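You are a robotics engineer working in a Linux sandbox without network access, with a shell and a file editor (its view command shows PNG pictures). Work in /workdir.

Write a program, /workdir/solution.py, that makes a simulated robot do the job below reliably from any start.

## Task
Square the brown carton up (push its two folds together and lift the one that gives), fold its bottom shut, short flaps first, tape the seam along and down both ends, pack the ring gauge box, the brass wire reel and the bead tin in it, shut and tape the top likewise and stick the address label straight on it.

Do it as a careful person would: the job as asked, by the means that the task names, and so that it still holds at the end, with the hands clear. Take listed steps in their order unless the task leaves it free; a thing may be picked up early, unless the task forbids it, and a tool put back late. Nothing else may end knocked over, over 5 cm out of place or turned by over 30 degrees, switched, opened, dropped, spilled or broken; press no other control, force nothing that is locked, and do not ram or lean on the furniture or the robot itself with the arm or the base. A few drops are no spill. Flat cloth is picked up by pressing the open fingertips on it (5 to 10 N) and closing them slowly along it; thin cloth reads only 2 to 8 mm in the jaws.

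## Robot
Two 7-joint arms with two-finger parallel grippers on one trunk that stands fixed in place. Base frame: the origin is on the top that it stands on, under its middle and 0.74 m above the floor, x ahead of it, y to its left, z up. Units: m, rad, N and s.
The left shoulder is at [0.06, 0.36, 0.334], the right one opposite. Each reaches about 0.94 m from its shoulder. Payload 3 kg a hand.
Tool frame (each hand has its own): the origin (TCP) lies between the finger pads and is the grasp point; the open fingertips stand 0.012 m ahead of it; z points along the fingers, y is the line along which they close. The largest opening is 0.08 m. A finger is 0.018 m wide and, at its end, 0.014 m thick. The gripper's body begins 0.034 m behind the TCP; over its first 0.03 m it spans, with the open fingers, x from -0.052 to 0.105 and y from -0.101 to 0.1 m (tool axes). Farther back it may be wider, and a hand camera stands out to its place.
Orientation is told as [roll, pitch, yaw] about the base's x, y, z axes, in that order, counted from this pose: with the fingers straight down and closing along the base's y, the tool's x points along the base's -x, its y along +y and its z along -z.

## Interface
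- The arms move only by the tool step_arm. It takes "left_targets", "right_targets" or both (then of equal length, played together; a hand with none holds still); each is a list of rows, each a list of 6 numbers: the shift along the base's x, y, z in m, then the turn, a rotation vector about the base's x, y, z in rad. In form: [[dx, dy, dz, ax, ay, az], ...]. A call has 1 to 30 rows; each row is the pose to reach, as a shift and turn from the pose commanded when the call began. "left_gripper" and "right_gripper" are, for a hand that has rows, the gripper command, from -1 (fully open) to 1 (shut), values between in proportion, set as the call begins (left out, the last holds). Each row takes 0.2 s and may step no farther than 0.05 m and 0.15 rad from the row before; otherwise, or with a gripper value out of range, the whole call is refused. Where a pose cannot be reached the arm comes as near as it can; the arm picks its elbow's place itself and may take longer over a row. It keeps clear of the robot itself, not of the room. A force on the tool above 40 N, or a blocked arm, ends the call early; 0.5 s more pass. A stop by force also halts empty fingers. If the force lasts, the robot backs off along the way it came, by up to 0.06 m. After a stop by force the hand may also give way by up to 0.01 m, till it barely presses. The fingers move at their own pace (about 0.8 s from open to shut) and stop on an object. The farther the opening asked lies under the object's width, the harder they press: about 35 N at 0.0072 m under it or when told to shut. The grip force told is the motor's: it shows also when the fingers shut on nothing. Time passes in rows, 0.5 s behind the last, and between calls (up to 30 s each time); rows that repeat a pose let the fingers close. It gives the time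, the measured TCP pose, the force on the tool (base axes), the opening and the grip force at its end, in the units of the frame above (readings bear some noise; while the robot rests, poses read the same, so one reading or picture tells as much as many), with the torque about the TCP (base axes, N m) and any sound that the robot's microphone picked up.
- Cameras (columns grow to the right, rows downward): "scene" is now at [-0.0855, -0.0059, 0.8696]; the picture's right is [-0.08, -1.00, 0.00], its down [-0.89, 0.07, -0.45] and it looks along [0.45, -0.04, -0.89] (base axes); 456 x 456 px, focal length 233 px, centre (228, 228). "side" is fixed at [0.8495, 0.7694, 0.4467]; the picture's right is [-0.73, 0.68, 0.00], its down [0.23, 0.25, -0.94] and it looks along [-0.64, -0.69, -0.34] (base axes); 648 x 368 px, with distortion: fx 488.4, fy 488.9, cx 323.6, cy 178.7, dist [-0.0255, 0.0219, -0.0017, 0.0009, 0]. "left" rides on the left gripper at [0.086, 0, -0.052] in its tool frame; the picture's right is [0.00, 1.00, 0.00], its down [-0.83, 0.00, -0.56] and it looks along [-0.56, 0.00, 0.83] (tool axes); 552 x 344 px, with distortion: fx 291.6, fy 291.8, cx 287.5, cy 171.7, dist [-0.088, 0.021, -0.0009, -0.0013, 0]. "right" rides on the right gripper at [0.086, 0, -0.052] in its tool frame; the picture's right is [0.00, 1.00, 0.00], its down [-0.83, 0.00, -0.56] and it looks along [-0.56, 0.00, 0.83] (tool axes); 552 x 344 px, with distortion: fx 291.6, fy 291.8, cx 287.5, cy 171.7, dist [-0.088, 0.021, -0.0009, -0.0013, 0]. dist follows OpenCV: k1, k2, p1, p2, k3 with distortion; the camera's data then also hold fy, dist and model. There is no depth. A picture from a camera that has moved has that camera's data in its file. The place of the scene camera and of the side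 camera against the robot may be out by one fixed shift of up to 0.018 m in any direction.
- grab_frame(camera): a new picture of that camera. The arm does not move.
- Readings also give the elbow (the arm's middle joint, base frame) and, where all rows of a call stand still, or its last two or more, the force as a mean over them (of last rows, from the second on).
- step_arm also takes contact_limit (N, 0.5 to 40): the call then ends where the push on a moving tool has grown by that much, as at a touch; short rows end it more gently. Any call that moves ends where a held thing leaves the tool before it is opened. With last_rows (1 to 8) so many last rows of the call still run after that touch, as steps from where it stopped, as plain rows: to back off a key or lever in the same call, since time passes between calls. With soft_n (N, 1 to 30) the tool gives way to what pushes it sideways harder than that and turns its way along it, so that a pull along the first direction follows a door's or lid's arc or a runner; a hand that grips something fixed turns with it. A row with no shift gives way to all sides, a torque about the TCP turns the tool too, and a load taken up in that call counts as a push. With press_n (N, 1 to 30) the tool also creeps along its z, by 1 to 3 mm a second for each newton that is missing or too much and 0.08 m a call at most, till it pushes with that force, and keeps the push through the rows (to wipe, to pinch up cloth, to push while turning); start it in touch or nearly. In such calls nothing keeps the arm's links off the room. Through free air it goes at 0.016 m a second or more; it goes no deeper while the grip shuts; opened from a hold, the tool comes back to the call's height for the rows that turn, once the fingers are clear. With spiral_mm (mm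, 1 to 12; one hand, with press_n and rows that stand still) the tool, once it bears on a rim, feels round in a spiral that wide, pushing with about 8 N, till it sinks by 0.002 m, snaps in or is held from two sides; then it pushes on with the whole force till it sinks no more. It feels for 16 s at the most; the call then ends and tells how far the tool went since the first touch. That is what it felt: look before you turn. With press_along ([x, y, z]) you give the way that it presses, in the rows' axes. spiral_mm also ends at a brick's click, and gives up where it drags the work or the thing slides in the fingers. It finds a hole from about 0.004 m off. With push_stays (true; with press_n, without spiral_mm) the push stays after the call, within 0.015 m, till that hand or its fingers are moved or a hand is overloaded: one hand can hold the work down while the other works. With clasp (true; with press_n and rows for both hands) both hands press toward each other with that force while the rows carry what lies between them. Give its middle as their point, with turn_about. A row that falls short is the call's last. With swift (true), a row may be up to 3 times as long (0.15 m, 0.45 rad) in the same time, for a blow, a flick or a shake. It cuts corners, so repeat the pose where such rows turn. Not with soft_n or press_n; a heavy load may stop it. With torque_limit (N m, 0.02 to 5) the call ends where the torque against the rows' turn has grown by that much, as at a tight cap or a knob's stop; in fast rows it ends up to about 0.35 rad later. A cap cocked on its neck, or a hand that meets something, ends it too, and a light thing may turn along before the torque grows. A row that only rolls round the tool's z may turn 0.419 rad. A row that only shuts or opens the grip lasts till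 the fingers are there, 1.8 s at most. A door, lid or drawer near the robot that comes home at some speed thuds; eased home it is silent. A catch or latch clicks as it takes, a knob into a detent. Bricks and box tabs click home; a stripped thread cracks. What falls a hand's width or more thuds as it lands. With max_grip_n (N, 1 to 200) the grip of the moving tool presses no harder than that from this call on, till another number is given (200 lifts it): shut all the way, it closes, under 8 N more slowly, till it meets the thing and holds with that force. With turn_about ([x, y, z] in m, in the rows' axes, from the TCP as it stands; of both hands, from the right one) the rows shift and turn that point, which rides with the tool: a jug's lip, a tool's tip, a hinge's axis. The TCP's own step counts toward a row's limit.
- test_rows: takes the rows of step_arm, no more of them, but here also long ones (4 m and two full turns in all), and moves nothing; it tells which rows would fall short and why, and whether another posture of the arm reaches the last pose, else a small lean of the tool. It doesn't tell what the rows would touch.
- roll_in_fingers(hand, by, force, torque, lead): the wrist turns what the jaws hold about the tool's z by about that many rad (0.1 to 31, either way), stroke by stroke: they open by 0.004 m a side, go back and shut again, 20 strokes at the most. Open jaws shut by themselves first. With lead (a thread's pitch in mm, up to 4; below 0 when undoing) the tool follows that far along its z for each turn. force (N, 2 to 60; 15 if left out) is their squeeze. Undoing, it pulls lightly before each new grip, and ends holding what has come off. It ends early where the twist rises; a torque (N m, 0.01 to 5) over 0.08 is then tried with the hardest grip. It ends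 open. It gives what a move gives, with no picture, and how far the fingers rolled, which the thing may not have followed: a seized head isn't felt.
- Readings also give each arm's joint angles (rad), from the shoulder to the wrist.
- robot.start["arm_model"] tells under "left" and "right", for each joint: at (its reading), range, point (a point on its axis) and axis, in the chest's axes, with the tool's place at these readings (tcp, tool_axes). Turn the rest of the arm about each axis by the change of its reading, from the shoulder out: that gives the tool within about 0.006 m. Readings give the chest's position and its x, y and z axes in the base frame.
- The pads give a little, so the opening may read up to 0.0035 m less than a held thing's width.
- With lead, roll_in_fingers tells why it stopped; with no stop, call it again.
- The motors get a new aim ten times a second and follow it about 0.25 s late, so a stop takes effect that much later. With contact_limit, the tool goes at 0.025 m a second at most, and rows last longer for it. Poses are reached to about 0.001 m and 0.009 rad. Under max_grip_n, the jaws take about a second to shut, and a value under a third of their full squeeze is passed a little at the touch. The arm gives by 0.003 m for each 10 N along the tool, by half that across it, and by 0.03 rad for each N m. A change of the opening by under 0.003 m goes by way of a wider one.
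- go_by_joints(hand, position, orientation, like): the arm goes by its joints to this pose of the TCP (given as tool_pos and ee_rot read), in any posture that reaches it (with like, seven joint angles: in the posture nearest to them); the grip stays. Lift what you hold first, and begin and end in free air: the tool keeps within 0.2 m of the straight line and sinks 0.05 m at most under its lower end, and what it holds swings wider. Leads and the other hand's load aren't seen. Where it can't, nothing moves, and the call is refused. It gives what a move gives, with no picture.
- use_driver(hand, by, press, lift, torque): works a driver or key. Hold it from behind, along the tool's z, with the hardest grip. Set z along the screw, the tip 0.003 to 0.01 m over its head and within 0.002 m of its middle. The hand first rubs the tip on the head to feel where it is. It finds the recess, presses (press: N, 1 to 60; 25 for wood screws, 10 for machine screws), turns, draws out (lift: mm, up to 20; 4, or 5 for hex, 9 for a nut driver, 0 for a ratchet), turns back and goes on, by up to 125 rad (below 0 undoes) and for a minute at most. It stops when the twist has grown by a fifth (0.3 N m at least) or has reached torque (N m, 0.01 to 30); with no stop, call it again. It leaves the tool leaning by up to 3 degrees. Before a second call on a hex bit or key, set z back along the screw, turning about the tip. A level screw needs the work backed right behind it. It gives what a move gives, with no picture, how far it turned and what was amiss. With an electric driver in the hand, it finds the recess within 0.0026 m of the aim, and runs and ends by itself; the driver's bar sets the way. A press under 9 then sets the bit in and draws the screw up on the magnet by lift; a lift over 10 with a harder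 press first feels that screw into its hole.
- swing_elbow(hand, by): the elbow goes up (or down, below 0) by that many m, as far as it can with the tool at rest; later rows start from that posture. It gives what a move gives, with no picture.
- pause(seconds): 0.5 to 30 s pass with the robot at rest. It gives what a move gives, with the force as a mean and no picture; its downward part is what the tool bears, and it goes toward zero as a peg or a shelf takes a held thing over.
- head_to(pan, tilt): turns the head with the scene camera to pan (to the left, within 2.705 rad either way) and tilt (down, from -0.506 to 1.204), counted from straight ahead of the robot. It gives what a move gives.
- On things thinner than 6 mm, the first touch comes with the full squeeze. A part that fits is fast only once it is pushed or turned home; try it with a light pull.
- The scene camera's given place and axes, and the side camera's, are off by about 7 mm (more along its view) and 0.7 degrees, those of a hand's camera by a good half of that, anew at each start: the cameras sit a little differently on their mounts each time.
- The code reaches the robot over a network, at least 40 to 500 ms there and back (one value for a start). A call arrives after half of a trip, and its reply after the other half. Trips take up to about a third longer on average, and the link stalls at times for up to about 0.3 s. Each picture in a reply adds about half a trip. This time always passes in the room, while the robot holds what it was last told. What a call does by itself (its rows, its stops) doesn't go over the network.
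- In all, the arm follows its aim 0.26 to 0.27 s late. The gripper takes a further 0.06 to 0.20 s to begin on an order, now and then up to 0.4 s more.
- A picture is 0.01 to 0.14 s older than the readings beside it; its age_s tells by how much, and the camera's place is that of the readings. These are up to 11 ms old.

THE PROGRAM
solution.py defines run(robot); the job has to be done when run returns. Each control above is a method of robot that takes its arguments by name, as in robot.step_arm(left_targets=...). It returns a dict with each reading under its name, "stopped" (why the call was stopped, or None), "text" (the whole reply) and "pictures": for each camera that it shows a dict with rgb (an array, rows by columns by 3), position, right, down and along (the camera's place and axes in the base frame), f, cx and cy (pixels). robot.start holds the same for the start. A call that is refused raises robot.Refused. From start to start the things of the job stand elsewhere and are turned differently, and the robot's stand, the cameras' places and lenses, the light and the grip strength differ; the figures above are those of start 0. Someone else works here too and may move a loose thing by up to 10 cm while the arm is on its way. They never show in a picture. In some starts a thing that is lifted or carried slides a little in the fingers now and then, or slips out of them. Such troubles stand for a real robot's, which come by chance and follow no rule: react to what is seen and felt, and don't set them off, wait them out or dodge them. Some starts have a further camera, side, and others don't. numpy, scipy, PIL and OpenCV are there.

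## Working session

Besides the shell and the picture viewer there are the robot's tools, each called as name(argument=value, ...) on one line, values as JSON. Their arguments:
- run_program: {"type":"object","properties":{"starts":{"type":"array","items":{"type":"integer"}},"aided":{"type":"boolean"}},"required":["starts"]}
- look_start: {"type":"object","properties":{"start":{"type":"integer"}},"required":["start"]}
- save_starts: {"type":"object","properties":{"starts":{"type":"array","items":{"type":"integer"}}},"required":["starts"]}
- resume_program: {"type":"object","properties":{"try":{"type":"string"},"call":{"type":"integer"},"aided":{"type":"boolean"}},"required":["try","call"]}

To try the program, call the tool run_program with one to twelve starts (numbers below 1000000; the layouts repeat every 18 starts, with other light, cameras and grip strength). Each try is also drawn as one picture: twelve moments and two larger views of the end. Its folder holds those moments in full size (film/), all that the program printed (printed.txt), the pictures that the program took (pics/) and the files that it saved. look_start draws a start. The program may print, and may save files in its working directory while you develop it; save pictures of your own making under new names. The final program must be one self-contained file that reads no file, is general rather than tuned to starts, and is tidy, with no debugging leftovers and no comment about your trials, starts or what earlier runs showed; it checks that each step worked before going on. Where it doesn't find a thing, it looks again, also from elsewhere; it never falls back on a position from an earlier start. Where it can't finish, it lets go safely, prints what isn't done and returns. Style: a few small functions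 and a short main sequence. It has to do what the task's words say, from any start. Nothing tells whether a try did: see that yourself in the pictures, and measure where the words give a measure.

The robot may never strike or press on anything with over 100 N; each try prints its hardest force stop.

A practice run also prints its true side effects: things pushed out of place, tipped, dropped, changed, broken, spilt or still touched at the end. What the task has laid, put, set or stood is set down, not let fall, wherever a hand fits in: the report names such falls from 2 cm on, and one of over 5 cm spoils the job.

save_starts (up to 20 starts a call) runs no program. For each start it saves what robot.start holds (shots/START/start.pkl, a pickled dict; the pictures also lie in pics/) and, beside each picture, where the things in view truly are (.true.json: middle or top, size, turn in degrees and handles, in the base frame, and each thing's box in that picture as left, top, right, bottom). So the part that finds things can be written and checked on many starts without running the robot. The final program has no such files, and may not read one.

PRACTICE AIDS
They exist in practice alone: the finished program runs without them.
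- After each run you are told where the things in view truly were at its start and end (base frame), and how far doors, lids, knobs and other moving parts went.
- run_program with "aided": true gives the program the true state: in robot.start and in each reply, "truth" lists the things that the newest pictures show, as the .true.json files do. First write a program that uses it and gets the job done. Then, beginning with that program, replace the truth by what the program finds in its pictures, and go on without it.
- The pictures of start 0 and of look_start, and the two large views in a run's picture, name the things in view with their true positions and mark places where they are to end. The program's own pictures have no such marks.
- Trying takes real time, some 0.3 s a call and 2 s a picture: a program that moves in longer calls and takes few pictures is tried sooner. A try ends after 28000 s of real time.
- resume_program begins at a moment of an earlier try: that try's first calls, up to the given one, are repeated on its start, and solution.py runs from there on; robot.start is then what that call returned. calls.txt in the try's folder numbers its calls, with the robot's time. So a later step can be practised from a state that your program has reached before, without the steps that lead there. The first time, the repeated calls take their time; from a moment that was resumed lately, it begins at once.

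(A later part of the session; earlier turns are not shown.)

```bash
cd /workdir; cat src/25_things.py src/30_square.py
```

```text
def finger_model():
    """The dark pads of the open fingers, in the camera's frame."""
    pad = [(0, 0.0375, 0.0066), (0.009, 0.0387, 0.0093), (0.009, 0.0492, 0.0095), (0.009, 0.0493, -0.0055),
           (-0.009, 0.0486, -0.0054), (-0.009, 0.0404, -0.0052)]
    pads = [[place(inv(CAMERA) @ at(x, side * y, z)) for x, y, z in pad + pad[:1]] for side in (1, -1)]
    return [edges(*[line[:-1] for line in pads], spacing=0.002), patch('dark', *pads, weight=0.3), patch('white', *pads, weight=-0.3)]


def edge_model():
    def line(x):
        return [(x, -0.4, 0), (x, 0.4, 0)]
    return [edges(line(0)), ('wood', 0.5, edges(line(-0.008), line(-0.03))[2]),
            ('wood', -1, edges(line(0.008), line(0.03))[2])]


def flat_model():
    outline = rectangle(2 * FLAP_TIP, LONG + WIDE, at(0, (LONG + WIDE) / 2, 0.009))
    creases = [[(x, 0, 0.011), (x, LONG + WIDE, 0.011)] for x in (-WALL / 2, WALL / 2)]
    slots = [[(-FLAP_TIP, WIDE, 0.011), (FLAP_TIP, WIDE, 0.011)]]
    return [edges(outline), edges(*creases, *slots, weight=1), patch('card', outline, sizes=(0.3, 0.6, 0.8, 0.95))]


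def standing_model(rim, front, back, short, taped):
    x, y = WIDE / 2 + CARD / 2, LONG / 2 + CARD / 2
    corners = edges(*[[(a * x, b * y, 0), (a * x, b * y, rim)] for a in (1, -1) for b in (1, -1)], weight=0.5)
    faces = [rectangle(FLAP, LONG - CARD, rz(turn) @ at(x, 0, rim) @ ry(-90 - angle) @ at(FLAP / 2))
             for turn, angle in ((0, front), (180, back))]
    if front == back == 90:
        top, strip = at(z=rim + 0.001), TAPE * taped
        seam = [[place(top @ at(a * strip / 2, b * LONG / 2)) for b in (1, -1)] for a in (1, -1)]
        beside = [rectangle(0.045, LONG, top @ at(side * 0.051)) for side in (1, -1)]
        return [edges(rectangle(WIDE + 0.002, LONG, top)), edges(*seam, weight=1), corners, patch('card', *beside, weight=0.7)]
    if short < 80:
        faces += [rectangle(FLAP, WIDE - CARD, rz(turn) @ at(y, 0, rim - CARD) @ ry(-90 - short) @ at(FLAP / 2)) for turn in (90, -90)]
    return [edges(*[face[3:] for face in faces]), corners, patch('card', *faces, sizes=(0.5, 0.9), weight=0.7)]


def gun_model():
    roll, handle = at(0.105, -0.0534, 0.027), rectangle(0.129, 0.021, at(0.229, -0.026, 0.014))
    return [edges(circle(0.054, roll), circle(0.037, roll), handle, spacing=0.008), patch('red', circle(0.037, roll), weight=0.5),
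            patch('red', handle), patch('tape', circle(0.045, roll), sizes=(1,), weight=0.5)]


def tray_model():
    outline = rectangle(0.18, 0.18)
    return [edges(outline), patch('grey', outline, sizes=(0.75, 0.85)), patch('wood', outline, sizes=(1.2,), weight=0.3)]


def item_model(name):
    length, width, height = ITEMS[name]
    top = at(z=height / 2)
    if name == 'ring gauge box':
        outline = rectangle(length, width, top)
        return [edges(outline, spacing=0.005), patch('yellow', outline, weight=0.5), patch('grey', outline, weight=-0.7),
                patch('card', outline, weight=-0.5), patch('wood', outline, sizes=(1.25,), weight=-0.3)]
    outline = circle(width / 2, top)
    if name == 'bead tin':
        return [edges(outline), patch('teal', outline)]
    return [edges(outline, circle(0.0155, top)), patch('cream', outline, sizes=(0.45,), weight=0.5),
            patch('dark', outline, sizes=(0.85,), weight=0.5)]


def label_model(in_feeder):
    outline = rectangle(0.114, 0.076, at(z=0.002))
    feeder = rectangle(0.108, 0.118, at(-0.03))[:4]
    label = [edges(outline, spacing=0.006), patch('white', outline, sizes=(0.5, 0.93))]
    return label + [edges(feeder, weight=1), patch('dark', feeder, sizes=(0.85,), weight=0.5)] * in_feeder


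# Each thing's model, and the height of its frame above the table.
MODELS = {'flat carton': (flat_model(), 0), 'tape gun': (gun_model(), 0.029), 'address label': (label_model(True), 0.075),
          'tray': (tray_model(), 0.012), **{name: (item_model(name), 0.004 + ITEMS[name][2] / 2) for name in ITEMS}}
FOUND = 0.4


def middle_of(name):
    return at(*np.vstack([part[2][:, :2] for part in MODELS[name][0]]).mean(axis=0))


def over(target, distance, hand):
    """A viewpoint above the target, leaned where the target lies near the robot."""
    pitch = np.clip(np.degrees(np.arctan2(0.28 - target[0], distance)), 10, 35)
    return viewpoint(target, distance, pitch=pitch, roll=-10 * SIDE[hand] * (abs(target[1]) > 0.45))


def best_place(view, name):
    """Where in the whole view a thing is most likely, and how well it fits there."""
    model, height = MODELS[name]
    target = place(view.pose @ at(z=(height - view.pose[2, 3]) / view.pose[2, 2]))
    return fit([view], model, at(*target) @ inv(middle_of(name)), (0.25, 0.38, 0, 180, 0))


def search(rig, hand, name):
    """Looks for a thing from one place after another."""
    for x, y in ((0.25, 0.15), (0.1, 0.1), (0.15, 0.55), (0.45, 0.3), (0.3, -0.1)):
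        rig.go(hand, over((x, y * SIDE[hand], 0), 0.45, hand))
        pose, score = best_place(rig.view(hand), name)
        if score > FOUND + 0.05:
            rig.things[name] = pose
            return pose
    raise Trouble(f'the {name} is not to be seen')


def glance(rig, view, name, reach=0.13):
    """Brings the known place of a thing up to date; False if the view does not show it near there."""
    pose, score = fit([view], MODELS[name][0], rig.things[name], (reach, reach, 0, 700 * reach, 0))
    if score > FOUND:
        rig.things[name] = pose
    return score > FOUND


def look_at(rig, hand, name, distance):
    """Looks at a thing from above; searches for it if it is not where it was."""
    for _ in range(2):
        if name in rig.things:
            rig.go(hand, over(place(rig.things[name] @ middle_of(name)), distance, hand), grip=OPEN)
            if glance(rig, rig.view(hand), name):
                return rig.things[name]
        search(rig, hand, name)
    return rig.things[name]


def stays(rig, hand, name):
    """Whether a thing is still where it was seen, now that the hand is near; brings its place up to date."""
    before = rig.things[name]
    after, score = fit([rig.view(hand)], MODELS[name][0], before, (0.05, 0.05, 0, 25, 0), 6000)
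    if score > 0.2 and np.linalg.norm(place((after - before) @ middle_of(name))) < 0.012:
        rig.things[name] = after
    return rig.things[name] is after


def close_in(rig, hand, name, distance, way, opening):
    """Looks at a thing and goes the way toward it, again if it has been moved meanwhile; gives its place."""
    for _ in range(4):
        path = way(look_at(rig, hand, name, distance))
        rig.go(hand, *path, grip=opening)
        if stays(rig, hand, name):
            return rig.things[name]
        rig.go(hand, path[0])
    raise Trouble(f'the {name} is not where it seemed to be')


def recognise(rig, views, stages):
    """Which of these stages the standing carton is in, if any; brings its frame up to date."""
    fits = {stage: fit(views, standing_model(*stage), rig.box, (0.12, 0.12, 0, 35, 8), 6000) for stage in stages}
    stage = max(fits, key=lambda stage: fits[stage][1])
    box, score = fits[stage]
    if score > FOUND:
        rig.box = at(*place(box)) @ rz(heading(box @ rz(90)) - 90)
        return stage


def look_at_carton(rig, roll=32):
    """Looks at the standing carton from both its ends; gives which of the stages that it may have reached it is in."""
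    for distance, pitch in ((0.36, 20), (0.4, 8), (0.42, 30)):
        middle = place(rig.box) + Z * (rig.stages[-1].rim - 0.02)
        rig.move(*[[viewpoint(middle, distance, roll=2 - roll * side, pitch=pitch + 5 * side)] for side in (1, -1)], grip=OPEN)
        rig.views = {hand: rig.view(hand) for hand in SIDE}
        stage = recognise(rig, list(rig.views.values()), rig.stages)
        if stage:
            rig.stages = [stage]
            return stage
    raise Trouble('the carton does not stand as it should')


def survey(rig):
    """Sets the hand cameras right by the fingers in their pictures, and finds the things and the table's edge."""
    rig.move(*[[viewpoint((0.22, 0.27 * side, 0), 0.5, pitch=15)] for side in (1, -1)], grip=OPEN)
    for hand in SIDE:
        view = rig.view(hand)
        fingers, _ = fit([view], finger_model(), view.pose, (0.01, 0.012, 0.018, 1.2, 0), 3000)
        rig.correction[hand] = rig.correction[hand] @ inv(fingers) @ view.pose
    views = [rig.view(hand) for hand in SIDE]
    for name in ('flat carton', 'tape gun', 'address label', 'tray'):
        pose, score = max((best_place(view, name) for view in views), key=lambda found: found[1])
        if score > FOUND:
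            rig.things[name] = pose
    edge, score = fit(views, edge_model(), at(0.38), (0.2, 0, 0, 50, 0), 3000)
    require(score > 0.3, "the table's edge is not to be seen")
    settle(rig, edge)


def settle(rig, edge):
    rig.edge = edge[0, 3]
    rig.spot = at(min(0.31, rig.edge - 0.089), 0.135) @ rz(-12)


# ---------------------------------------------------------------- squaring up
# The frame of the flat carton lies on its right fold, with x toward the bottom flaps and y toward the left fold.

def drag_to_edge(rig):
    """Slides the flat carton under two fingertips until its bottom flaps stand over the table's edge; it turns only while it slides."""
    goal = at(max(rig.edge - 0.113, 0.258), 0.035) @ rz(-8)
    press = tool(0, 0.14, 0.023, yaw=90)
    for _ in range(5):
        flat = look_at(rig, 'left', 'flat carton', 0.4)
        distance, angle = apart(flat, goal)
        if distance < 0.01 and angle < 4:
            return flat
        rig.move(left=[tool(0.48, 0.4, 0.33)], right=[raised(flat @ press, 0.12), raised(flat @ press, 0.02)], grip=OPEN)
        rig.go('right', flat @ press, step=0.005)
        detour = np.clip(0.0025 * angle - distance / 2, 0, 0.04)
        halfway = at(-detour) @ wound((unwound('right', flat @ press) + unwound('right', goal @ press)) / 2)
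        rig.go('right', *[None] * 6, halfway, goal @ press, step=0.012, swing=3, press_n=16)
        rig.go('right', raised(goal @ press, 0.12), tool(0.45, -0.15, 0.3, yaw=45))
        rig.things['flat carton'] = goal
    raise Trouble('the flat carton does not slide to the edge')


def at_left_fold(flat, shear, above=0.002):
    """The left fingers against the left fold of a carton opened by that angle."""
    lever = WIDE if shear < 90 else 0.127
    across = LONG + lever * cos(shear) + CARD * sin(shear) + 0.014
    return flat @ tool(0, across, max(0.0168, WIDE * sin(shear) + above), pitch=27)


def squeeze(rig, flat):
    """Pushes the two folds together and lifts the left one; gives the carton's frame as the fingers felt it."""
    stop = tool(0, -0.009, 0.0143, yaw=90)
    left, right = flat @ at(y=0.012) @ at_left_fold(at(), 0), flat @ at(y=-0.012) @ stop
    rig.move([raised(left, 0.12), raised(left, 0.015)], [raised(right, 0.12), raised(right, 0.015)], grip=0)
    rig.move([left], [right], step=0.004)
    rig.move([None] * 12, [None], clasp=True, press_n=20)
    felt = place(inv(flat) @ (rig.pose('left') + rig.pose('right') - left - right))[1] / 2
    flat = flat @ at(y=felt)
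    for shears, force in ((range(2, 15, 2), 20), (range(14, 27, 2), 10)):
        path = [at_left_fold(flat, shear, 0.011) for shear in shears]
        offset = at(*(place(rig.aim('left')) - place(path[0]))[:2])
        rig.move([offset @ pose for pose in path], [None], clasp=True, press_n=force)
    rig.move([at_left_fold(flat, shear, 0.008) for shear in range(29, 51, 3)] + [None] * 15, [flat @ stop])
    rig.go('left', *[at_left_fold(flat, shear) for shear in range(46, 17, -4)], at(y=0.008) @ at_left_fold(flat, 18, -0.007))
    return flat


def flap_grip(flat):
    """The right hand, level, at the free edge of the lower long flap."""
    return flat @ at(FLAP_TIP - 0.005, 0.13, CARD / 2) @ rz(-23) @ tool(pitch=90, yaw=90)


def open_fully(rig, flat):
    """Holds the lower flap and pushes the left fold past square, so that the walls spring back to square."""
    grip = flap_grip(flat)
    rig.go('right', flat @ tool(0, -0.02, 0.08, yaw=90), flat @ tool(0.16, -0.02, 0.15, pitch=30, yaw=90),
           raised(backed(grip, 0.04), 0.12), grip=0.014)
    rig.posture('right', raised(backed(grip, 0.04), 0.08), [0.6, 1.3, -0.1, 1.0, 1.3, 1.9, -0.8])
    rig.go('right', backed(grip, 0.035), step=0.02)
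    rig.go('right', grip, step=0.008)
    require(rig.grip('right', 0) > 0.0003, 'the lower flap is not in the fingers')
    rig.go('left', *[at_left_fold(flat, shear, min(0.002, shear / 4000 - 0.011)) for shear in range(18, 139, 4)], None)
    rig.call('pause', seconds=15)
    require(np.linalg.norm(rig.force('left')) > 3, 'the left fold does not come along')
    rig.go('left', *[at_left_fold(flat, shear) for shear in range(128, 79, -6)])
    rig.go('left', raised(at(y=0.03) @ rig.pose('left'), 0.05), tool(0.48, 0.4, 0.33))


def stand_up(rig, lying, upright, lift):
    """Turns the carton that the right hand holds by a flap from one pose to the other and sets it down."""
    held = inv(lying) @ rig.pose('right')
    start, end = lying @ held, upright @ held
    path = []
    for part in (0, 0.1, 0.2, 0.35, 0.5, 0.75, 1):
        pose = wound(unwound('right', start) * (1 - part) + unwound('right', end) * part)
        pose[2, 3] = lift(90 * part)
        path.append(pose)
    rig.go('right', *path, raised(end, 0.008), step=0.025, swing=5)
    rig.go('right', raised(end, -0.004), step=0.002, contact_limit=3)


def square_up(rig):
    flat = squeeze(rig, drag_to_edge(rig))
    open_fully(rig, flat)
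    upright = rig.spot @ at(WIDE / 2 + CARD, -LONG / 2, FLAP_TIP + 0.0015) @ ry(-90)
    stand_up(rig, flat, upright, lambda turned: 0.03 + 0.246 * sin(turned))
    rig.grip('right', 0.03)
    rig.go('right', backed(rig.pose('right'), 0.06))
    rig.park('left', 'right')
    rig.box, rig.stages = rig.spot, [Carton(UPSIDE_DOWN, 0, 0, 0)]
```

```bash
cd /workdir; cat src/40_shut.py src/50_turn.py
```

```text
# ---------------------------------------------------------------- shutting and taping
# The frame of the standing carton lies on the table under its middle, with x forward and y along the seam.

ROLLER = 0.012
ON_GUN = tool(0.186, -0.0255, 0, pitch=25)
ON_ROLLER = at(0, -0.0067) @ ON_GUN
GUN_UPRIGHT = ry(-90) @ rx(180)
GUN_CARRIED = tool(0.55, 0.5, 0.22, pitch=25, yaw=-20)
GUN_TURNED = tool(0.5, 0.45, 0.33, pitch=25, yaw=-170)


def on_flap(outward, hinge, angle, lever, turn, opening=0.0):
    """The fingertips against the outside of a flap that is folded in by that angle."""
    along, normal = Z * cos(angle) - outward * sin(angle), outward * cos(angle) + Z * sin(angle)
    return touching(hinge + lever * along + CARD * normal, normal, turn, opening)


def fold_short_flaps(rig, box, rim):
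    """Bends both short flaps in at once, past level, since they spring back."""
    def path(side):
        hinge, turn = np.array([-0.017, side * LONG / 2, rim - CARD]), tool(roll=-38 * side, pitch=23)
        arc = [on_flap(side * Y, hinge, angle, 0.035, turn) for angle in (*range(0, 126, 5), *[125] * 8, *range(115, 54, -15))]
        toward = [at(0.08, 0.04 * side, 0.06), at(0.06, 0.03 * side), at(y=0.02 * side)]
        away = [at(0.02, 0.02 * side, 0.06), at(0.08, 0.03 * side, 0.09)]
        return [box @ pose for pose in [shift @ arc[0] for shift in toward] + arc + [shift @ arc[-1] for shift in away]]
    rig.move(path(1), path(-1), grip=0)


def fold_long_flaps(rig, box, rim, first):
    """Folds the front flap, which stands at that angle, and the back flap down; the right hand stays on the seam."""
    def front(angle):
        pitch = np.interp(angle, [-70, 0], [70, 32])
        rolled = 0.009 * np.clip(6 * cos(angle + pitch), -1, 1)
        return box @ on_flap(X, np.array([WIDE / 2, 0.055, rim]), angle, 0.055 + rolled, tool(pitch=pitch, yaw=180), 0.05)

    def back(angle):
        crosswise = tool(roll=10, pitch=np.interp(angle, [25, 86], [12, 0]), yaw=90)
        return pushed @ on_flap(-X, np.array([-WIDE / 2, -0.082, rim]), angle, 0.06, crosswise, 0.016)

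    pushed = box @ at(-0.005 * (rim == UPSIDE_DOWN))
    first = min(first, 15) - 14
    hold, aside = box @ tool(-0.033, 0, rim + 0.008, pitch=-6), box @ tool(-0.035, -0.07, rim + 0.1, pitch=-6)
    down, up = ([raised(hold, 0.03), hold], [raised(hold, 0.03), aside]) if first < 0 else ([aside], [aside])
    rig.move([box @ tool(0.24, 0.25, rim + 0.2, pitch=25), at(0.06, 0, 0.08) @ front(first)],
             [None, raised(hold, 0.1)], grip={'left': 0.05, 'right': OPEN})
    rig.posture('left', at(0.06, 0, 0.08) @ front(first), [-0.7, 0.5, 1.2, 1.9, -0.2, 1.8, -2.6])
    rig.move([at(0.06) @ front(first), front(first)], down, step=0.012)
    rig.go('left', *[front(angle) for angle in np.arange(68, first, -4)[::-1]])
    rig.go('right', *up, step=0.025)
    rig.go('left', *[front(angle) for angle in range(72, 89, 4)])
    rig.go('right', raised(back(-22), 0.05), grip=0.016)
    rig.posture('right', raised(back(-22), 0.05), [0.7, -0.35, 0.7, 2.6, 0.6, 0.8, -0.4])
    rig.press('left', 22)
    seam = pushed @ touching((0, -0.082, rim + CARD + 0.002), Z, tool(roll=10, yaw=90))
    rig.go('right', *[back(angle) for angle in range(-22, 87, 4)], seam, step=0.01)
    rig.press('right', 20)
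    rig.go('left', at(0.03, 0.03, 0.08) @ rig.pose('left'), viewpoint(place(box) + Z * rim, 0.3, roll=-35, pitch=20, yaw=-90), grip=OPEN)
    flaps = recognise(rig, [rig.view('left')], [Carton(rim, 90, back, 90) for back in (90, 47)] + [Carton(rim, 47, 90, 90), Carton(rim, 90, 90, 90, True)])
    require(flaps and flaps.front == flaps.back, 'the long flaps are not held down')


def take_gun(rig):
    rig.park('left')
    grip = close_in(rig, 'left', 'tape gun', 0.38, lambda gun: [at(0.08, 0, 0.12) @ gun @ ON_GUN, backed(gun @ ON_GUN, 0.06)], OPEN) @ ON_GUN
    rig.go('left', grip, step=0.015)
    require(0.012 < rig.grip('left', 0) < 0.03, 'the tape gun is not in the fingers')
    rig.held['left'] = 'tape gun'
    rig.taken.setdefault('left', grip)
    rig.go('left', at(0.01, 0, 0.02) @ grip, at(0.05, 0, 0.1) @ grip, GUN_CARRIED)


def fetch_gun(rig):
    take_gun(rig)
    rig.posture('left', GUN_CARRIED, [-1.2, 0.55, 1.1, 2.0, -0.5, 1.4, -0.3])
    rig.go('left', GUN_TURNED)


def put_down(rig, hand):
    """Sets the held thing down where the hand took it."""
    grip = rig.taken[hand]
    rig.go(hand, at(0.05, 0, 0.1) @ grip, at(0.01, 0, 0.03) @ grip, raised(grip, 0.015))
    rig.go(hand, raised(grip, -0.008), step=0.002, contact_limit=4)
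    rig.grip(hand, min(rig.opening(hand) + 0.025, OPEN))
    del rig.held[hand]
    rig.go(hand, backed(grip, 0.05), at(0.08, 0, 0.16) @ grip)


def return_gun(rig):
    if 'left' not in rig.held:
        take_gun(rig)
    else:
        rig.go('left', GUN_TURNED, GUN_CARRIED)
        rig.posture('left', GUN_CARRIED, [0, 0.3, -0.3, 1.9, 0, 1.4, -0.8])
    put_down(rig, 'left')
    rig.things['tape gun'] = rig.taken['left'] @ inv(ON_GUN)


def tape_seam(rig, box, rim):
    """Rolls the gun up the left end, along the seam and down the right end, and cuts the tape there."""
    top = rim + 0.002
    level = top + ROLLER

    def gun(y, z, lean):
        return box @ at(0, y, z) @ rx(lean) @ GUN_UPRIGHT @ ON_ROLLER

    def roller():
        return place(inv(box) @ rig.aim('left') @ inv(ON_ROLLER))[1:]

    def roll(points, toward, force=8, **options):
        along = box[:3, :3] @ toward
        rig.go('left', *[gun(*point) for point in points], step=0.005, swing=2.5, press_n=force, press_along=along.tolist(), **options)
        return roller()

    def line(start, end):
        return np.linspace(start, end, 12)

    rig.go('left', gun(0.2, top + 0.02, -10), gun(0.17, top - 0.06, -36), gun(0.145, top - 0.06, -36))
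    require(not rig.go('left', gun(0.1, top - 0.06, -36), step=0.002, contact_limit=3), 'the roller does not meet the carton')
    y, z = roller()
    near, far = y - ROLLER + 0.002, y - ROLLER - LONG - 2 * CARD
    roll([(y, z, -36)] * 12 + [(y, top - 0.002, -36)], -Y, 9)
    rig.go('left', *[gun(near + 0.013 * cos(a), top + 0.015 * sin(a), -36) for a in range(10, 111, 20)], step=0.004)
    y, z = roll([(near - 0.005, level + 0.002, -36)] * 6, -Z)
    roll(line((y, z, -36), (0.045, z, -15)), -Z, push_stays=True)
    hold_back_flap(rig, box, top)
    y, z = roller()
    y, z = roll(line((y, z, -15), (-0.03, z, 20)), -Z)
    roll(line((y, z, 20), (far + 0.003, z, 62)), -Z)
    rig.go('left', *[gun(far - 0.015 * sin(a), top + 0.013 * cos(a), 62) for a in range(10, 111, 20)], step=0.004)
    y, z = roller()
    y, z = roll([(y, z, 62)] * 15 + [(y, top - 0.066, 62)], Y, 10)
    roll(line((y, z, 62), (y, z, 25)), Y)
    rig.go('left', gun(-0.16, z, 25), step=0.01)
    rig.go('left', gun(-0.17, top + 0.05, 25), at(0.12) @ gun(-0.1, top + 0.06, 10), at(0.1) @ gun(0.2, top + 0.04, 0))
    rig.go('right', raised(rig.pose('right'), 0.04), box @ tool(0.05, -0.04, rim + 0.12), box @ tool(0.2, -0.25, rim + 0.15))


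def hold_back_flap(rig, box, top):
    """Takes the right hand off the seam, out of the gun's way, and holds the carton down by its back flap."""
    hold = box @ touching((-0.066, -0.032, top + 0.005), Z, tool(pitch=-26))
    rig.go('right', at(0, -0.02, 0.04) @ rig.pose('right'), box @ tool(-0.02, -0.1, top + 0.06), grip=OPEN)
    rig.posture('right', box @ tool(-0.02, -0.1, top + 0.06), [0.1, -0.5, 1.3, 2.5, 0.6, 0.9, 0.9])
    rig.go('right', box @ tool(-0.06, -0.07, top + 0.055, pitch=-14), raised(hold, 0.025), hold)
    rig.press('right', 20)


def tape_shows(view, box, rim, side):
    """Whether the view shows tape, redder than the card beside it, down that end and along that half of the seam."""
    def redness(across, stretch):
        return np.median(view.tones(box, [(x, side * y, z) for x in across for y, z in np.linspace(*stretch, 5)])[:, :2].sum(axis=1))
    down = [[(LONG / 2 + CARD, rim - depth), (LONG / 2 + CARD, rim - depth - 0.012)] for depth in (0.012, 0.024, 0.036)]
    along = [[(y, rim), (y + 0.02, rim)] for y in (0, 0.02, 0.04, 0.06, 0.08)]
    return all(redness((-0.01, 0, 0.01), stretch) - redness((-0.05, -0.04, 0.04, 0.05), stretch) > 0.13 for stretch in down + along)


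def shut_and_tape(rig):
    flaps = look_at_carton(rig)
    rim = flaps.rim
    if flaps.short == 0:
        rig.stages.append(flaps._replace(short=62))
        fold_short_flaps(rig, rig.box, rim)
        flaps = look_at_carton(rig)
        require(flaps.short > 0, 'the short flaps are not folded in')
    rig.stages += [Carton(rim, 47, 0, 85), Carton(rim, 47, 47, 85)]
    fold_long_flaps(rig, rig.box, rim, flaps.front)
    rig.go('left', tool(0.5, 0.4, 0.36, pitch=20, yaw=-90), grip=OPEN)
    require(attempt(rig, fetch_gun, ['left']), 'the tape gun is not in the hand')
    rig.stages = [Carton(rim, 47, 47, 85), Carton(rim, 90, 90, 90, True)]
    tape_seam(rig, rig.box, rim)
    require(attempt(rig, return_gun, ['left']), 'the tape gun is not back in its place')
    rig.park('left', 'right')
    require(look_at_carton(rig, roll=40).taped and all(tape_shows(rig.views[hand], rig.box, rim, SIDE[hand]) for hand in SIDE),
            'the tape does not cover the seam and both ends')


def shut_bottom(rig):
    shut_and_tape(rig)


def shut_top(rig):
    shut_and_tape(rig)


# ---------------------------------------------------------------- turning over

def lay_down(rig, box):
    """Clasps the upside-down carton by its ends and lays it on its back wall; gives its frame as it lies."""
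    def hands(frame, half_span):
        return [frame @ at(0.058, side * half_span, 0.138) @ ry(110) @ tool(roll=-20 * side, yaw=-90 * side) for side in (1, -1)]

    def move(frames, half_span, **options):
        return rig.move(*zip(*[hands(frame, half_span) for frame in frames]), **options)

    lying = rig.spot @ at(rig.lying_x, 0, WIDE / 2 + CARD) @ ry(-90) @ at(z=-0.126)
    ahead = box @ at(0.1, 0, 0.04)
    move([box @ at(0.12, 0, 0.14)], 0.17, grip=0.034)
    rig.posture('left', hands(ahead, 0.15)[0], [-0.5, 1.3, 0.7, 1.6, 0.2, 2.3, -0.7])
    rig.posture('right', hands(ahead, 0.15)[1], [0.5, 1.3, 0.0, 1.2, 1.1, 2.5, -0.8])
    move([box @ at(0.06), box], 0.135, step=0.02)
    move([box], 0.126)
    rig.move([None] * 8, [None], clasp=True, press_n=10)
    half_span = np.linalg.norm(place(rig.aim('left')) - place(rig.aim('right'))) / 2
    turning = [rig.spot @ at(rig.lying_x + 0.03, 0, 0.15) @ ry(-angle) @ at(z=-0.126) for angle in (10, 30, 50, 70, 90)]
    move([raised(box, 0.02), *turning, raised(lying, 0.009)], half_span, clasp=True, press_n=10, step=0.02, swing=5)
    move([raised(lying, 0.001)], half_span, step=0.002)
    move([lying], 0.14)
    move([at(0.08, 0, 0.11) @ lying], 0.16)
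    return lying


def raise_up(rig, lying):
    """Takes the lying carton by its upper long flap and stands it on its bottom; the right hand keeps its hold."""
    grip = lying @ at(WIDE / 2 + CARD / 2, -0.05, 0.006) @ ry(90) @ rz(-10) @ tool(pitch=90, yaw=90)
    rig.go('right', raised(backed(grip, 0.05), 0.08), grip=0.03)
    rig.posture('right', raised(backed(grip, 0.05), 0.04), [0.5, 1.0, 0.1, 1.2, 0.9, 2.1, -0.85])
    rig.go('right', backed(grip, 0.04), grip, step=0.015)
    require(rig.grip('right', 0) > 0.0003, 'the upper flap is not in the fingers')
    upright = rig.spot @ at(z=UPSIDE_DOWN + CARD) @ ry(180)
    stand_up(rig, lying, upright, lambda turned: np.interp(turned, [0, 25, 60, 90], [0.18, 0.255, 0.255, 0.2]))


def splay_front_flap(rig, box):
    """Bends the front flap far out, so that a hand fits into the carton."""
    def inside(angle):
        pitch = np.interp(angle, [-120, -60, 0], [35, 10, 5])
        along, normal = Z * cos(angle) - X * sin(angle), -X * cos(angle) - Z * sin(angle)
        return box @ touching(np.array([WIDE / 2, 0.045, UPRIGHT]) + 0.058 * along, normal, tool(pitch=pitch, yaw=180), 0.04)

    rig.press('right', 15)
    rig.go('left', at(0.08, 0.08, 0.12) @ inside(10), raised(inside(10), 0.05), grip=0.04)
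    rig.go('left', *[inside(angle) for angle in range(10, -129, -6)], step=0.012)
    rig.call('pause', seconds=8)
    rig.go('left', *[inside(angle) for angle in range(-120, -49, 10)], at(0.04, 0.04, 0.1) @ inside(-50))


def turn_over(rig):
    box = rig.box
    rig.park('left', 'right')
    rig.lying_x = min(0.278, rig.edge - 0.054) - rig.spot[0, 3]
    lying = lay_down(rig, box)
    rig.park('left')
    raise_up(rig, lying)
    rig.box, rig.stages = rig.spot, [Carton(UPRIGHT, SPLAY, 0, 0)]
    splay_front_flap(rig, rig.box)
    rig.grip('right', 0.03)
    rig.go('right', backed(rig.pose('right'), 0.06))
    rig.park('left', 'right')
```

```bash
cd /workdir; cat src/60_pack.py src/70_label.py src/90_main.py; cat dev/mk.py dev/aid.py
```

```text
# ---------------------------------------------------------------- packing
# The hand fits only into the carton's middle, so the box goes on the floor there and the round things on the box.

PLACES = {'ring gauge box': (0.033, 0.047, 19), 'bead tin': (0.046, 0.059, 20), 'brass wire reel': (-0.007, 0.057, 7)}


def clearance(pose, opening, obstacles):
    """How near the hand comes to boxes, each given by its frame and its size."""
    fingers = [(x, side * (opening / 2 + y), z) for x in (-0.009, 0.009) for side in (1, -1)
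               for y, z in ((0, 0.012), (0.014, 0.012), (0.025, -0.01))]
    body = [(x, y, z) for x in (-0.025, 0.025) for y in np.linspace(-0.1, 0.1, 5) for z in (-0.034, -0.1)]
    points = np.c_[fingers + body + [(-0.053, 0, -0.046), (0.096, 0, -0.045), (0.11, 0, -0.066)], np.ones(35)]
    return min(np.linalg.norm(np.maximum(np.abs(points @ (inv(frame) @ pose).T)[:, :3] - np.divide(size, 2), 0), axis=1).min()
               for frame, size in obstacles)


def elbow_room(hand, pose):
    """The distance of the arm's wrist from its shoulder; the arm cannot fold to less than 0.22."""
    away = place(backed(pose, 0.207)) - SHOULDER[hand]
    level = away * [1, 1, 0] - pose[:3, 2] * (away[:2] @ pose[:2, 2])
    return np.linalg.norm(away - 0.088 * level / np.linalg.norm(level))


def grip_on(rig, name):
    """The best way to take a thing: clear of its neighbours, within reach, and leaned as it will be set down."""
    item, (length, width, height) = rig.things[name], ITEMS[name]
    obstacles = [(rig.things[other], ITEMS[other]) for other in ITEMS if other != name and other in rig.things]
    obstacles += [(rig.box, (WIDE + 0.01, LONG + 0.01, 0.37)), (rig.things['address label'], (0.13, 0.11, 0.01))]
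    turns = range(-90, 150, 15) if length == width else [(heading(item) + 90) % 180 - 90 + half for half in (0, 180)]
    grips = [(at(*place(item)[:2], 0.004 + height) @ rz(turn) @ tool((width - length) * 0.3, pitch=pitch), turn, pitch)
             for turn in turns for pitch in (8, 14, 20, 26, 32, 38)]

    def merit(choice):
        pose, turn, pitch = choice
        room = min(clearance(way, width + 0.016, obstacles) for way in (pose, backed(pose, 0.05)))
        return min(room, 0.012) + 0.3 * min(elbow_room('right', pose), 0.27) - abs(pitch - PLACES[name][2]) / 5e3 - abs(turn - 60) / 5e4
    return max(grips, key=merit)[0]


def see_items(rig, wanted):
    """Finds the things that are still to be packed, on the tray or near it."""
    tray = place(rig.things['tray'] if 'tray' in rig.things else search(rig, 'right', 'tray'))
    rig.go('right', over(tray, 0.4, 'right'), grip=OPEN)
    view = rig.view('right')
    for name in set(ITEMS) - rig.packed:
        rig.things[name] = at(*tray[:2], MODELS[name][1])
        if not glance(rig, view, name, 0.18):
            del rig.things[name]
    if wanted not in rig.things:
        look_at(rig, 'right', wanted, 0.35)


def pick(rig, name):
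    width = ITEMS[name][1]
    for _ in range(5):
        see_items(rig, name)
        grip = grip_on(rig, name)
        rig.go('right', at(0.04, 0, 0.12) @ backed(grip, 0.08), backed(grip, 0.08))
        if not stays(rig, 'right', name):
            continue
        grip = grip_on(rig, name)
        rig.go('right', backed(grip, 0.04), grip=width + 0.016)
        if rig.go('right', grip, step=0.004, contact_limit=5) and abs(rig.grip('right', 0) - width) < 0.006:
            rig.held['right'], rig.taken['right'] = name, grip
            rig.go('right', backed(grip, 0.04), at(0.05, 0, 0.17) @ backed(grip, 0.04))
            return
        rig.grip('right', width + 0.02)
        rig.go('right', backed(rig.pose('right'), 0.08))
    raise Trouble(f'the {name} is not in the fingers')


def in_carton(rig, name, height):
    """The right hand at that height over a thing's place in the carton; it just fits between the carton's ends."""
    x, _, pitch = PLACES[name]
    return rig.box @ at(x, -0.003, height) @ rx(-3) @ rz(180) @ tool(pitch=pitch)


def stow(rig, name):
    height = PLACES[name][1]
    rig.go('right', in_carton(rig, name, 0.24), in_carton(rig, name, 0.17))
    require(rig.go('right', in_carton(rig, name, height + 0.02), step=0.005, contact_limit=6), 'the hand does not go into the carton')
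    rig.go('right', in_carton(rig, name, height), step=0.002, contact_limit=3)
    rig.grip('right', ITEMS[name][1] + 0.014)
    del rig.held['right']
    rig.go('right', in_carton(rig, name, 0.17), step=0.02)


def is_packed(rig, name):
    rig.go('right', in_carton(rig, name, 0.24))
    return fit([rig.view('right')], MODELS[name][0], rig.box @ at(z=0.035), (0.06, 0.09, 0.016, 180, 0), 8000)[1] > FOUND


def pack(rig):
    look_at_carton(rig)
    rig.park('left')
    for name in ITEMS:
        if name not in rig.packed and not ('right' in rig.taken and is_packed(rig, name)):
            pick(rig, name)
            stow(rig, name)
            require(is_packed(rig, name), f'the {name} is not in the carton')
        rig.things.pop(name, None)
        rig.packed.add(name)
    rig.park('left', 'right')


# ---------------------------------------------------------------- the label
# Its frame lies in its middle, with x toward the end that stands out of the feeder.

def on_label(label, x, z):
    """The right hand, pinching the label's end."""
    return label @ tool(x, 0, z, pitch=50, yaw=90) @ ry(35)


def take_label(rig):
    label = close_in(rig, 'right', 'address label', 0.3, lambda seen: [on_label(seen, 0.15, 0.11), on_label(seen, 0.09, 0.014)], 0.04)
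    rig.go('right', on_label(label, 0.049, 0.014), step=0.008)
    rig.grip('right', 0)
    rig.go('right', on_label(label, 0.055, 0.03), on_label(label, 0.075, 0.06), step=0.004)
    rig.go('right', on_label(label, 0.12, 0.16), step=0.02)


def stick_label(rig):
    """Lays the label on the back flap with the right hand and presses it on with the left, from its free end."""
    def finger(x, z):
        return goal @ touching((x, 0, z), Z, tool(pitch=-12, roll=-28))

    goal = rig.box @ at(-0.033, -0.02, UPRIGHT) @ rz(-90)
    rig.go('left', at(0.06, 0.16, 0.1) @ finger(-0.045, 0.08), grip=0)
    take_label(rig)
    rig.go('right', on_label(goal, 0.05, 0.16), on_label(goal, 0.016, 0.1), step=0.02, swing=5)
    hanging = goal @ at(0.016, 0, 0.1) @ ry(-51) @ at(-0.055)
    require(fit([rig.view('left')], label_model(False), hanging, (0.02, 0.02, 0.02, 15, 0), 4000)[1] > FOUND, 'the label is not in the fingers')
    rig.go('right', on_label(goal, 0.016, 0.087), on_label(goal, 0.032, 0.065), on_label(goal, 0.042, 0.045), step=0.004)
    rig.go('left', finger(-0.08, 0.07), finger(-0.045, 0.03), finger(-0.045, 0.008), finger(-0.045, 0.003))
    rig.press('left', 10)
    rig.grip('right', 0.01)
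    rig.go('right', on_label(goal, 0.075, 0.04), step=0.003)
    rig.go('right', viewpoint(place(goal), 0.33, roll=50, pitch=15))
    for x in (-0.025, -0.005, 0.015, 0.032, 0.048):
        rig.go('left', raised(rig.pose('left'), 0.012), finger(x, 0.012), finger(x, 0.003))
        rig.press('left', 10)
    rig.go('left', at(0.06, 0.16, 0.1) @ finger(-0.045, 0.08))
    label, score = fit([rig.view('right')], label_model(False), goal, (0.04, 0.04, 0, 25, 0), 4000)
    rig.park('left', 'right')
    if score < FOUND or apart(label, goal)[1] > 6:
        print('the label does not lie straight on the carton')


# ---------------------------------------------------------------- the job

def let_go(rig, hands):
    """Sets down what the hands hold, draws them back and parks them."""
    for hand in hands:
        if hand not in rig.held:
            rig.grip(hand, min(rig.opening(hand) + 0.016, OPEN))
        clear = backed(rig.pose(hand), 0.05)
        rig.go(hand, clear, raised(clear, max(0.3 - clear[2, 3], 0.03)), step=0.015)
    for hand in hands:
        if rig.held.get(hand) == 'tape gun':
            return_gun(rig)
        elif hand in rig.held:
            put_down(rig, hand)
        rig.park(hand)


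def attempt(rig, step, hands=('right', 'left')):
    """Does a step; after a trouble the hands let go and the step starts again with a new look."""
    for _ in range(4):
        try:
            step(rig)
            return True
        except (Trouble, rig.robot.Refused) as trouble:
            print(f'{step.__name__}: {trouble}')
        for _ in range(3):
            try:
                let_go(rig, hands)
                break
            except (Trouble, rig.robot.Refused) as trouble:
                print(f'letting go: {trouble}')
    return False


STEPS = [survey, square_up, shut_bottom, turn_over, pack, shut_top, stick_label]


def run(robot):
    rig = Rig(robot)
    for done, step in enumerate(STEPS):
        if not attempt(rig, step):
            print('not done:', ', '.join(step.__name__.replace('_', ' ') for step in STEPS[done:]))
            return
    print('the carton is packed, taped and labelled')
"""mk.py [first last memrun memphase] -> solution.py with dev hook ; mk.py final -> plain"""
import sys,glob,pickle
a=sys.argv[1:]; src=''.join(open(f).read() for f in sorted(glob.glob('/workdir/src/*.py')))
if a[:1]!=['final']:
    until=max([int(x[1:]) for x in a if x[0]=='@'],default=0); a=[x for x in a if x[0]!='@']
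    fake=tuple(x for x in a if x.startswith('see_')); a=[None if x=='-' else x for x in a if x not in fake]+[None]*4; mem=None
    if a[2]:
        d=glob.glob(f'/workdir/runs/{a[2]}_*')[0]; mem=f'{d}/mem_{a[3] or a[0]}.pkl'; print('resume',d.split('/')[-1],until or pickle.load(open(mem,'rb'))['n'])
    src+=f"\nimport sys; sys.path.insert(0,'/workdir/dev'); import aid\nrun=aid.wrap(globals(),{a[0]!r},{a[1]!r},{mem!r},{fake!r},{until})\n"
open('/workdir/solution.py','w').write(src); compile(src,'s','exec')
"""dev hook: logging, phases, truth"""
import numpy as np, pickle, json, traceback, cv2, os, time
np.set_printoptions(precision=4, suppress=True, linewidth=200)
class Spy:
    def __init__(s, robot, n0): s.r = robot; s.n = n0; s.start = robot.start; s.Refused = robot.Refused; s.truth = {}; s.tag = ''; s.last = robot.start; s.until = 0; s.trace = ()
    def __getattr__(s, name):
        def f(**k):
            try:
                if s.n < s.until:
                    n, nm, r = s.tape.pop(0); assert nm == name and n == s.n, f'replay mismatch at {s.n}: {nm} vs {name}'
                    if isinstance(r, str): raise s.Refused(r)
                else: r = getattr(s.r, name)(**k)
            except Exception as e:
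                pickle.dump((s.n, name, str(e)), open('tape.pkl', 'ab')); open('log.txt', 'a').write(f'REFUSED {name} {e}\n'); raise
            pickle.dump((s.n, name, r), open('tape.pkl', 'ab'))
            s.n += 1
            if name == 'grab_frame':
                c = k['camera']; s.truth.update({t['name']: t for t in r.get('truth', [])})
                pickle.dump({'pic': r['pictures'][c], 'truth': r.get('truth'), 'state': {a: b for a, b in s.last.items() if a not in ('pictures', 'truth', 'arm_model')}}, open(f'p{s.n:03d}_{s.tag}_{c}.pkl', 'wb'))
                open('log.txt', 'a').write(f'[{s.n}] pic {c}\n')
            elif 'left_tool_pos' in r:
                s.last = r
                hs = [h for h in ('left', 'right') if h + '_targets' in k or k.get('hand') == h] or ['left', 'right']
                ex = ' '.join(l.replace('hand out of reach, approached as far as the arm can','OOR')[:200] for l in r['text'].split('\n') if not l.startswith(('hardest press', 'left_', 'right_', 'time', 'chest', 'head pan', 'left joints allow', 'right joints allow', 'stops so far', 'stopped', 'truth')))
                why = (r['stopped'] or '').split(';')[0].replace('the force on the tool ', '').replace(' (the readings are from after the stop)', '')[:90]
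                for h in hs:
                    g = lambda key, n: np.round(r[h + key], n).tolist()
                    open('log.txt', 'a').write(f"[{s.n}] {name[:2]}{len(k.get(h+'_targets',[]))} {h[0].upper()} p={g('_tool_pos',4)} F={g('_contact_force',1)} T={g('_torque',1)} o={r[h+'_opening']} q={g('_joint angles',1)} {why} {ex}\n".replace(', ', ' '))
                if s.trace and any(fr.name in s.trace for fr in traceback.extract_stack()):
                    s.truth = {}; s.grab_frame(camera='scene'); open('log.txt', 'a').write(f'      {brief(s.truth)}\n')
            return r
        return f
def truth(rig, cams=('scene', 'left', 'right')):
    rig.robot.truth = {}
    for c in cams:
        if c in ('left', 'right', 'scene') or rig.has_side: rig.robot.grab_frame(camera=c)
    return rig.robot.truth
def brief(T):
    s = ' '.join(f"{n[13:].replace(' flap','').replace('bottom','b').replace('top','t').replace(' wall','W').replace(' ','')}={t['now']:.0f}" for n, t in sorted(T.items()) if 'now' in t)
    c = T.get('brown carton'); i = T.get('brown carton inside')
    s += ''.join(f" {n.split()[-1]}{T[n]['centre']}/{T[n]['yaw']:.0f}/{T[n]['tilt']}".replace(', ', ',') for n in ('ring gauge box', 'bead tin', 'brass wire reel', 'address label') if n in T and T[n]['centre'][1] > -0.03)
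    s += ''.join(f" tin/{T[n]['yaw']:.0f}" for n in ('bead tin',) if n in T)
    return f"{s} {c and (c['centre'], c['yaw'], c['tilt'])} {i and (i['top'], i['yaw'])}"
def peek(rig, tag='', cams=('scene', 'side')):
    T = truth(rig, cams); m = f'   [{rig.robot.n}] {tag} {brief(T)}'; print(m); open('log.txt', 'a').write(m + '\n'); return T
def keep(rig): return {k: [tuple(x) for x in v] if k == 'stages' else v for k, v in rig.__dict__.items() if k not in ('robot', 'state', 'views')}
def load_tape(path):
    f = open(path, 'rb'); out = []
    while True:
        try: out.append(pickle.load(f))
        except EOFError: return out
def wrap(G, first=None, last=None, mem=None, fake=(), until=0):
    def note(m, show=True):
        open('log.txt', 'a').write(m + '\n')
        if show: print(m)
    G['print'] = lambda *a: note(f'!! [{spies[0].n}] ' + ' '.join(map(str, a))[:170]); spies = []
    fit0 = G['fit']
    def fit(views, model, guess, reach, *a):
        P, sc = fit0(views, model, guess, reach, *a); import sys; fr = sys._getframe(1); fr.f_code.co_name[0] == '<' and 'stage' in fr.f_locals and note(f"   stage {tuple(fr.f_locals['stage'])[1:]}", False)
        note(f"   fit {fr.f_code.co_name} {fr.f_locals.get('name', '')} {P[:3, 3].round(4).tolist()} yaw {G['heading'](P @ G['rz'](90)) - 90:.1f} shear {np.degrees(P[:3, 0] @ P[:3, 1]):.1f} score {sc:.2f}", False)
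        return P, sc
    G['fit'] = fit
    def after(name, cams):
        f = G[name]
        def g(rig, *a, **k):
            note(f'-- {name}', False); r = f(rig, *a, **k)
            if cams and rig.aided:
                T = truth(rig, cams); note(f'   [{rig.robot.n}] {name} {brief(T)}', False)
            return r
        g.__name__ = name; G[name] = g
    for n in ('drag_to_edge', 'squeeze', 'open_fully', 'stand_up', 'look_at_carton', 'fold_short_flaps', 'fold_long_flaps', 'take_gun', 'tape_seam', 'lay_down', 'splay_front_flap', 'stow', 'take_label'):
        if n in G: after(n, ('scene',))
    for n in ('pick', 'return_gun', 'raise_up', 'hold_back_flap', 'let_go'):
        if n in G: after(n, ())
    def run(robot):
        m = pickle.load(open(mem, 'rb')) if mem else {'n': 0, 'vars': {}}
        spy = Spy(robot, m['n']); spies[:] = [spy]; rig = G['Rig'](spy); rig.has_side = 'side' in robot.start.get('pictures', {}); rig.__dict__.update(m['vars']); rig.aided = 'truth' in robot.start; spy.trace = [x[4:] for x in fake]
        if until:
            spy.until = until; spy.tape = [t for t in load_tape(os.path.dirname(mem) + '/tape.pkl') if t[0] >= m['n']]; rig.state = spy.last = m['state']
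        if 'stages' in m['vars']: rig.stages = [G['Carton'](*x) for x in rig.stages]
        rig.has_side = m['vars'].get('has_side', rig.has_side)
        steps = G['STEPS']; names = [f.__name__ for f in steps]
        try:
            for f in steps[names.index(first) if first else 0: names.index(last) + 1 if last else None]:
                pickle.dump({'n': spy.n, 'state': rig.state, 'vars': keep(rig)}, open(f'mem_{f.__name__}.pkl', 'wb'))
                spy.tag = f.__name__; print(f'{f.__name__}@{spy.n}', end=' '); open('log.txt', 'a').write(f'== {f.__name__}\n'); ok = G['attempt'](rig, f); G['require'](ok, 'gave up')
            pickle.dump({'n': spy.n, 'state': rig.state, 'vars': keep(rig)}, open('mem_end.pkl', 'wb')); print('== end at call', spy.n)
        except Exception as e:
            print(f'FAILED at call {spy.n}:', repr(e)[:300], ' <- '.join(f'{f.name}:{f.lineno}' for f in traceback.extract_tb(e.__traceback__)[::-1][:5]))
        if last != 'collect': peek(rig, 'final')
    return run
```

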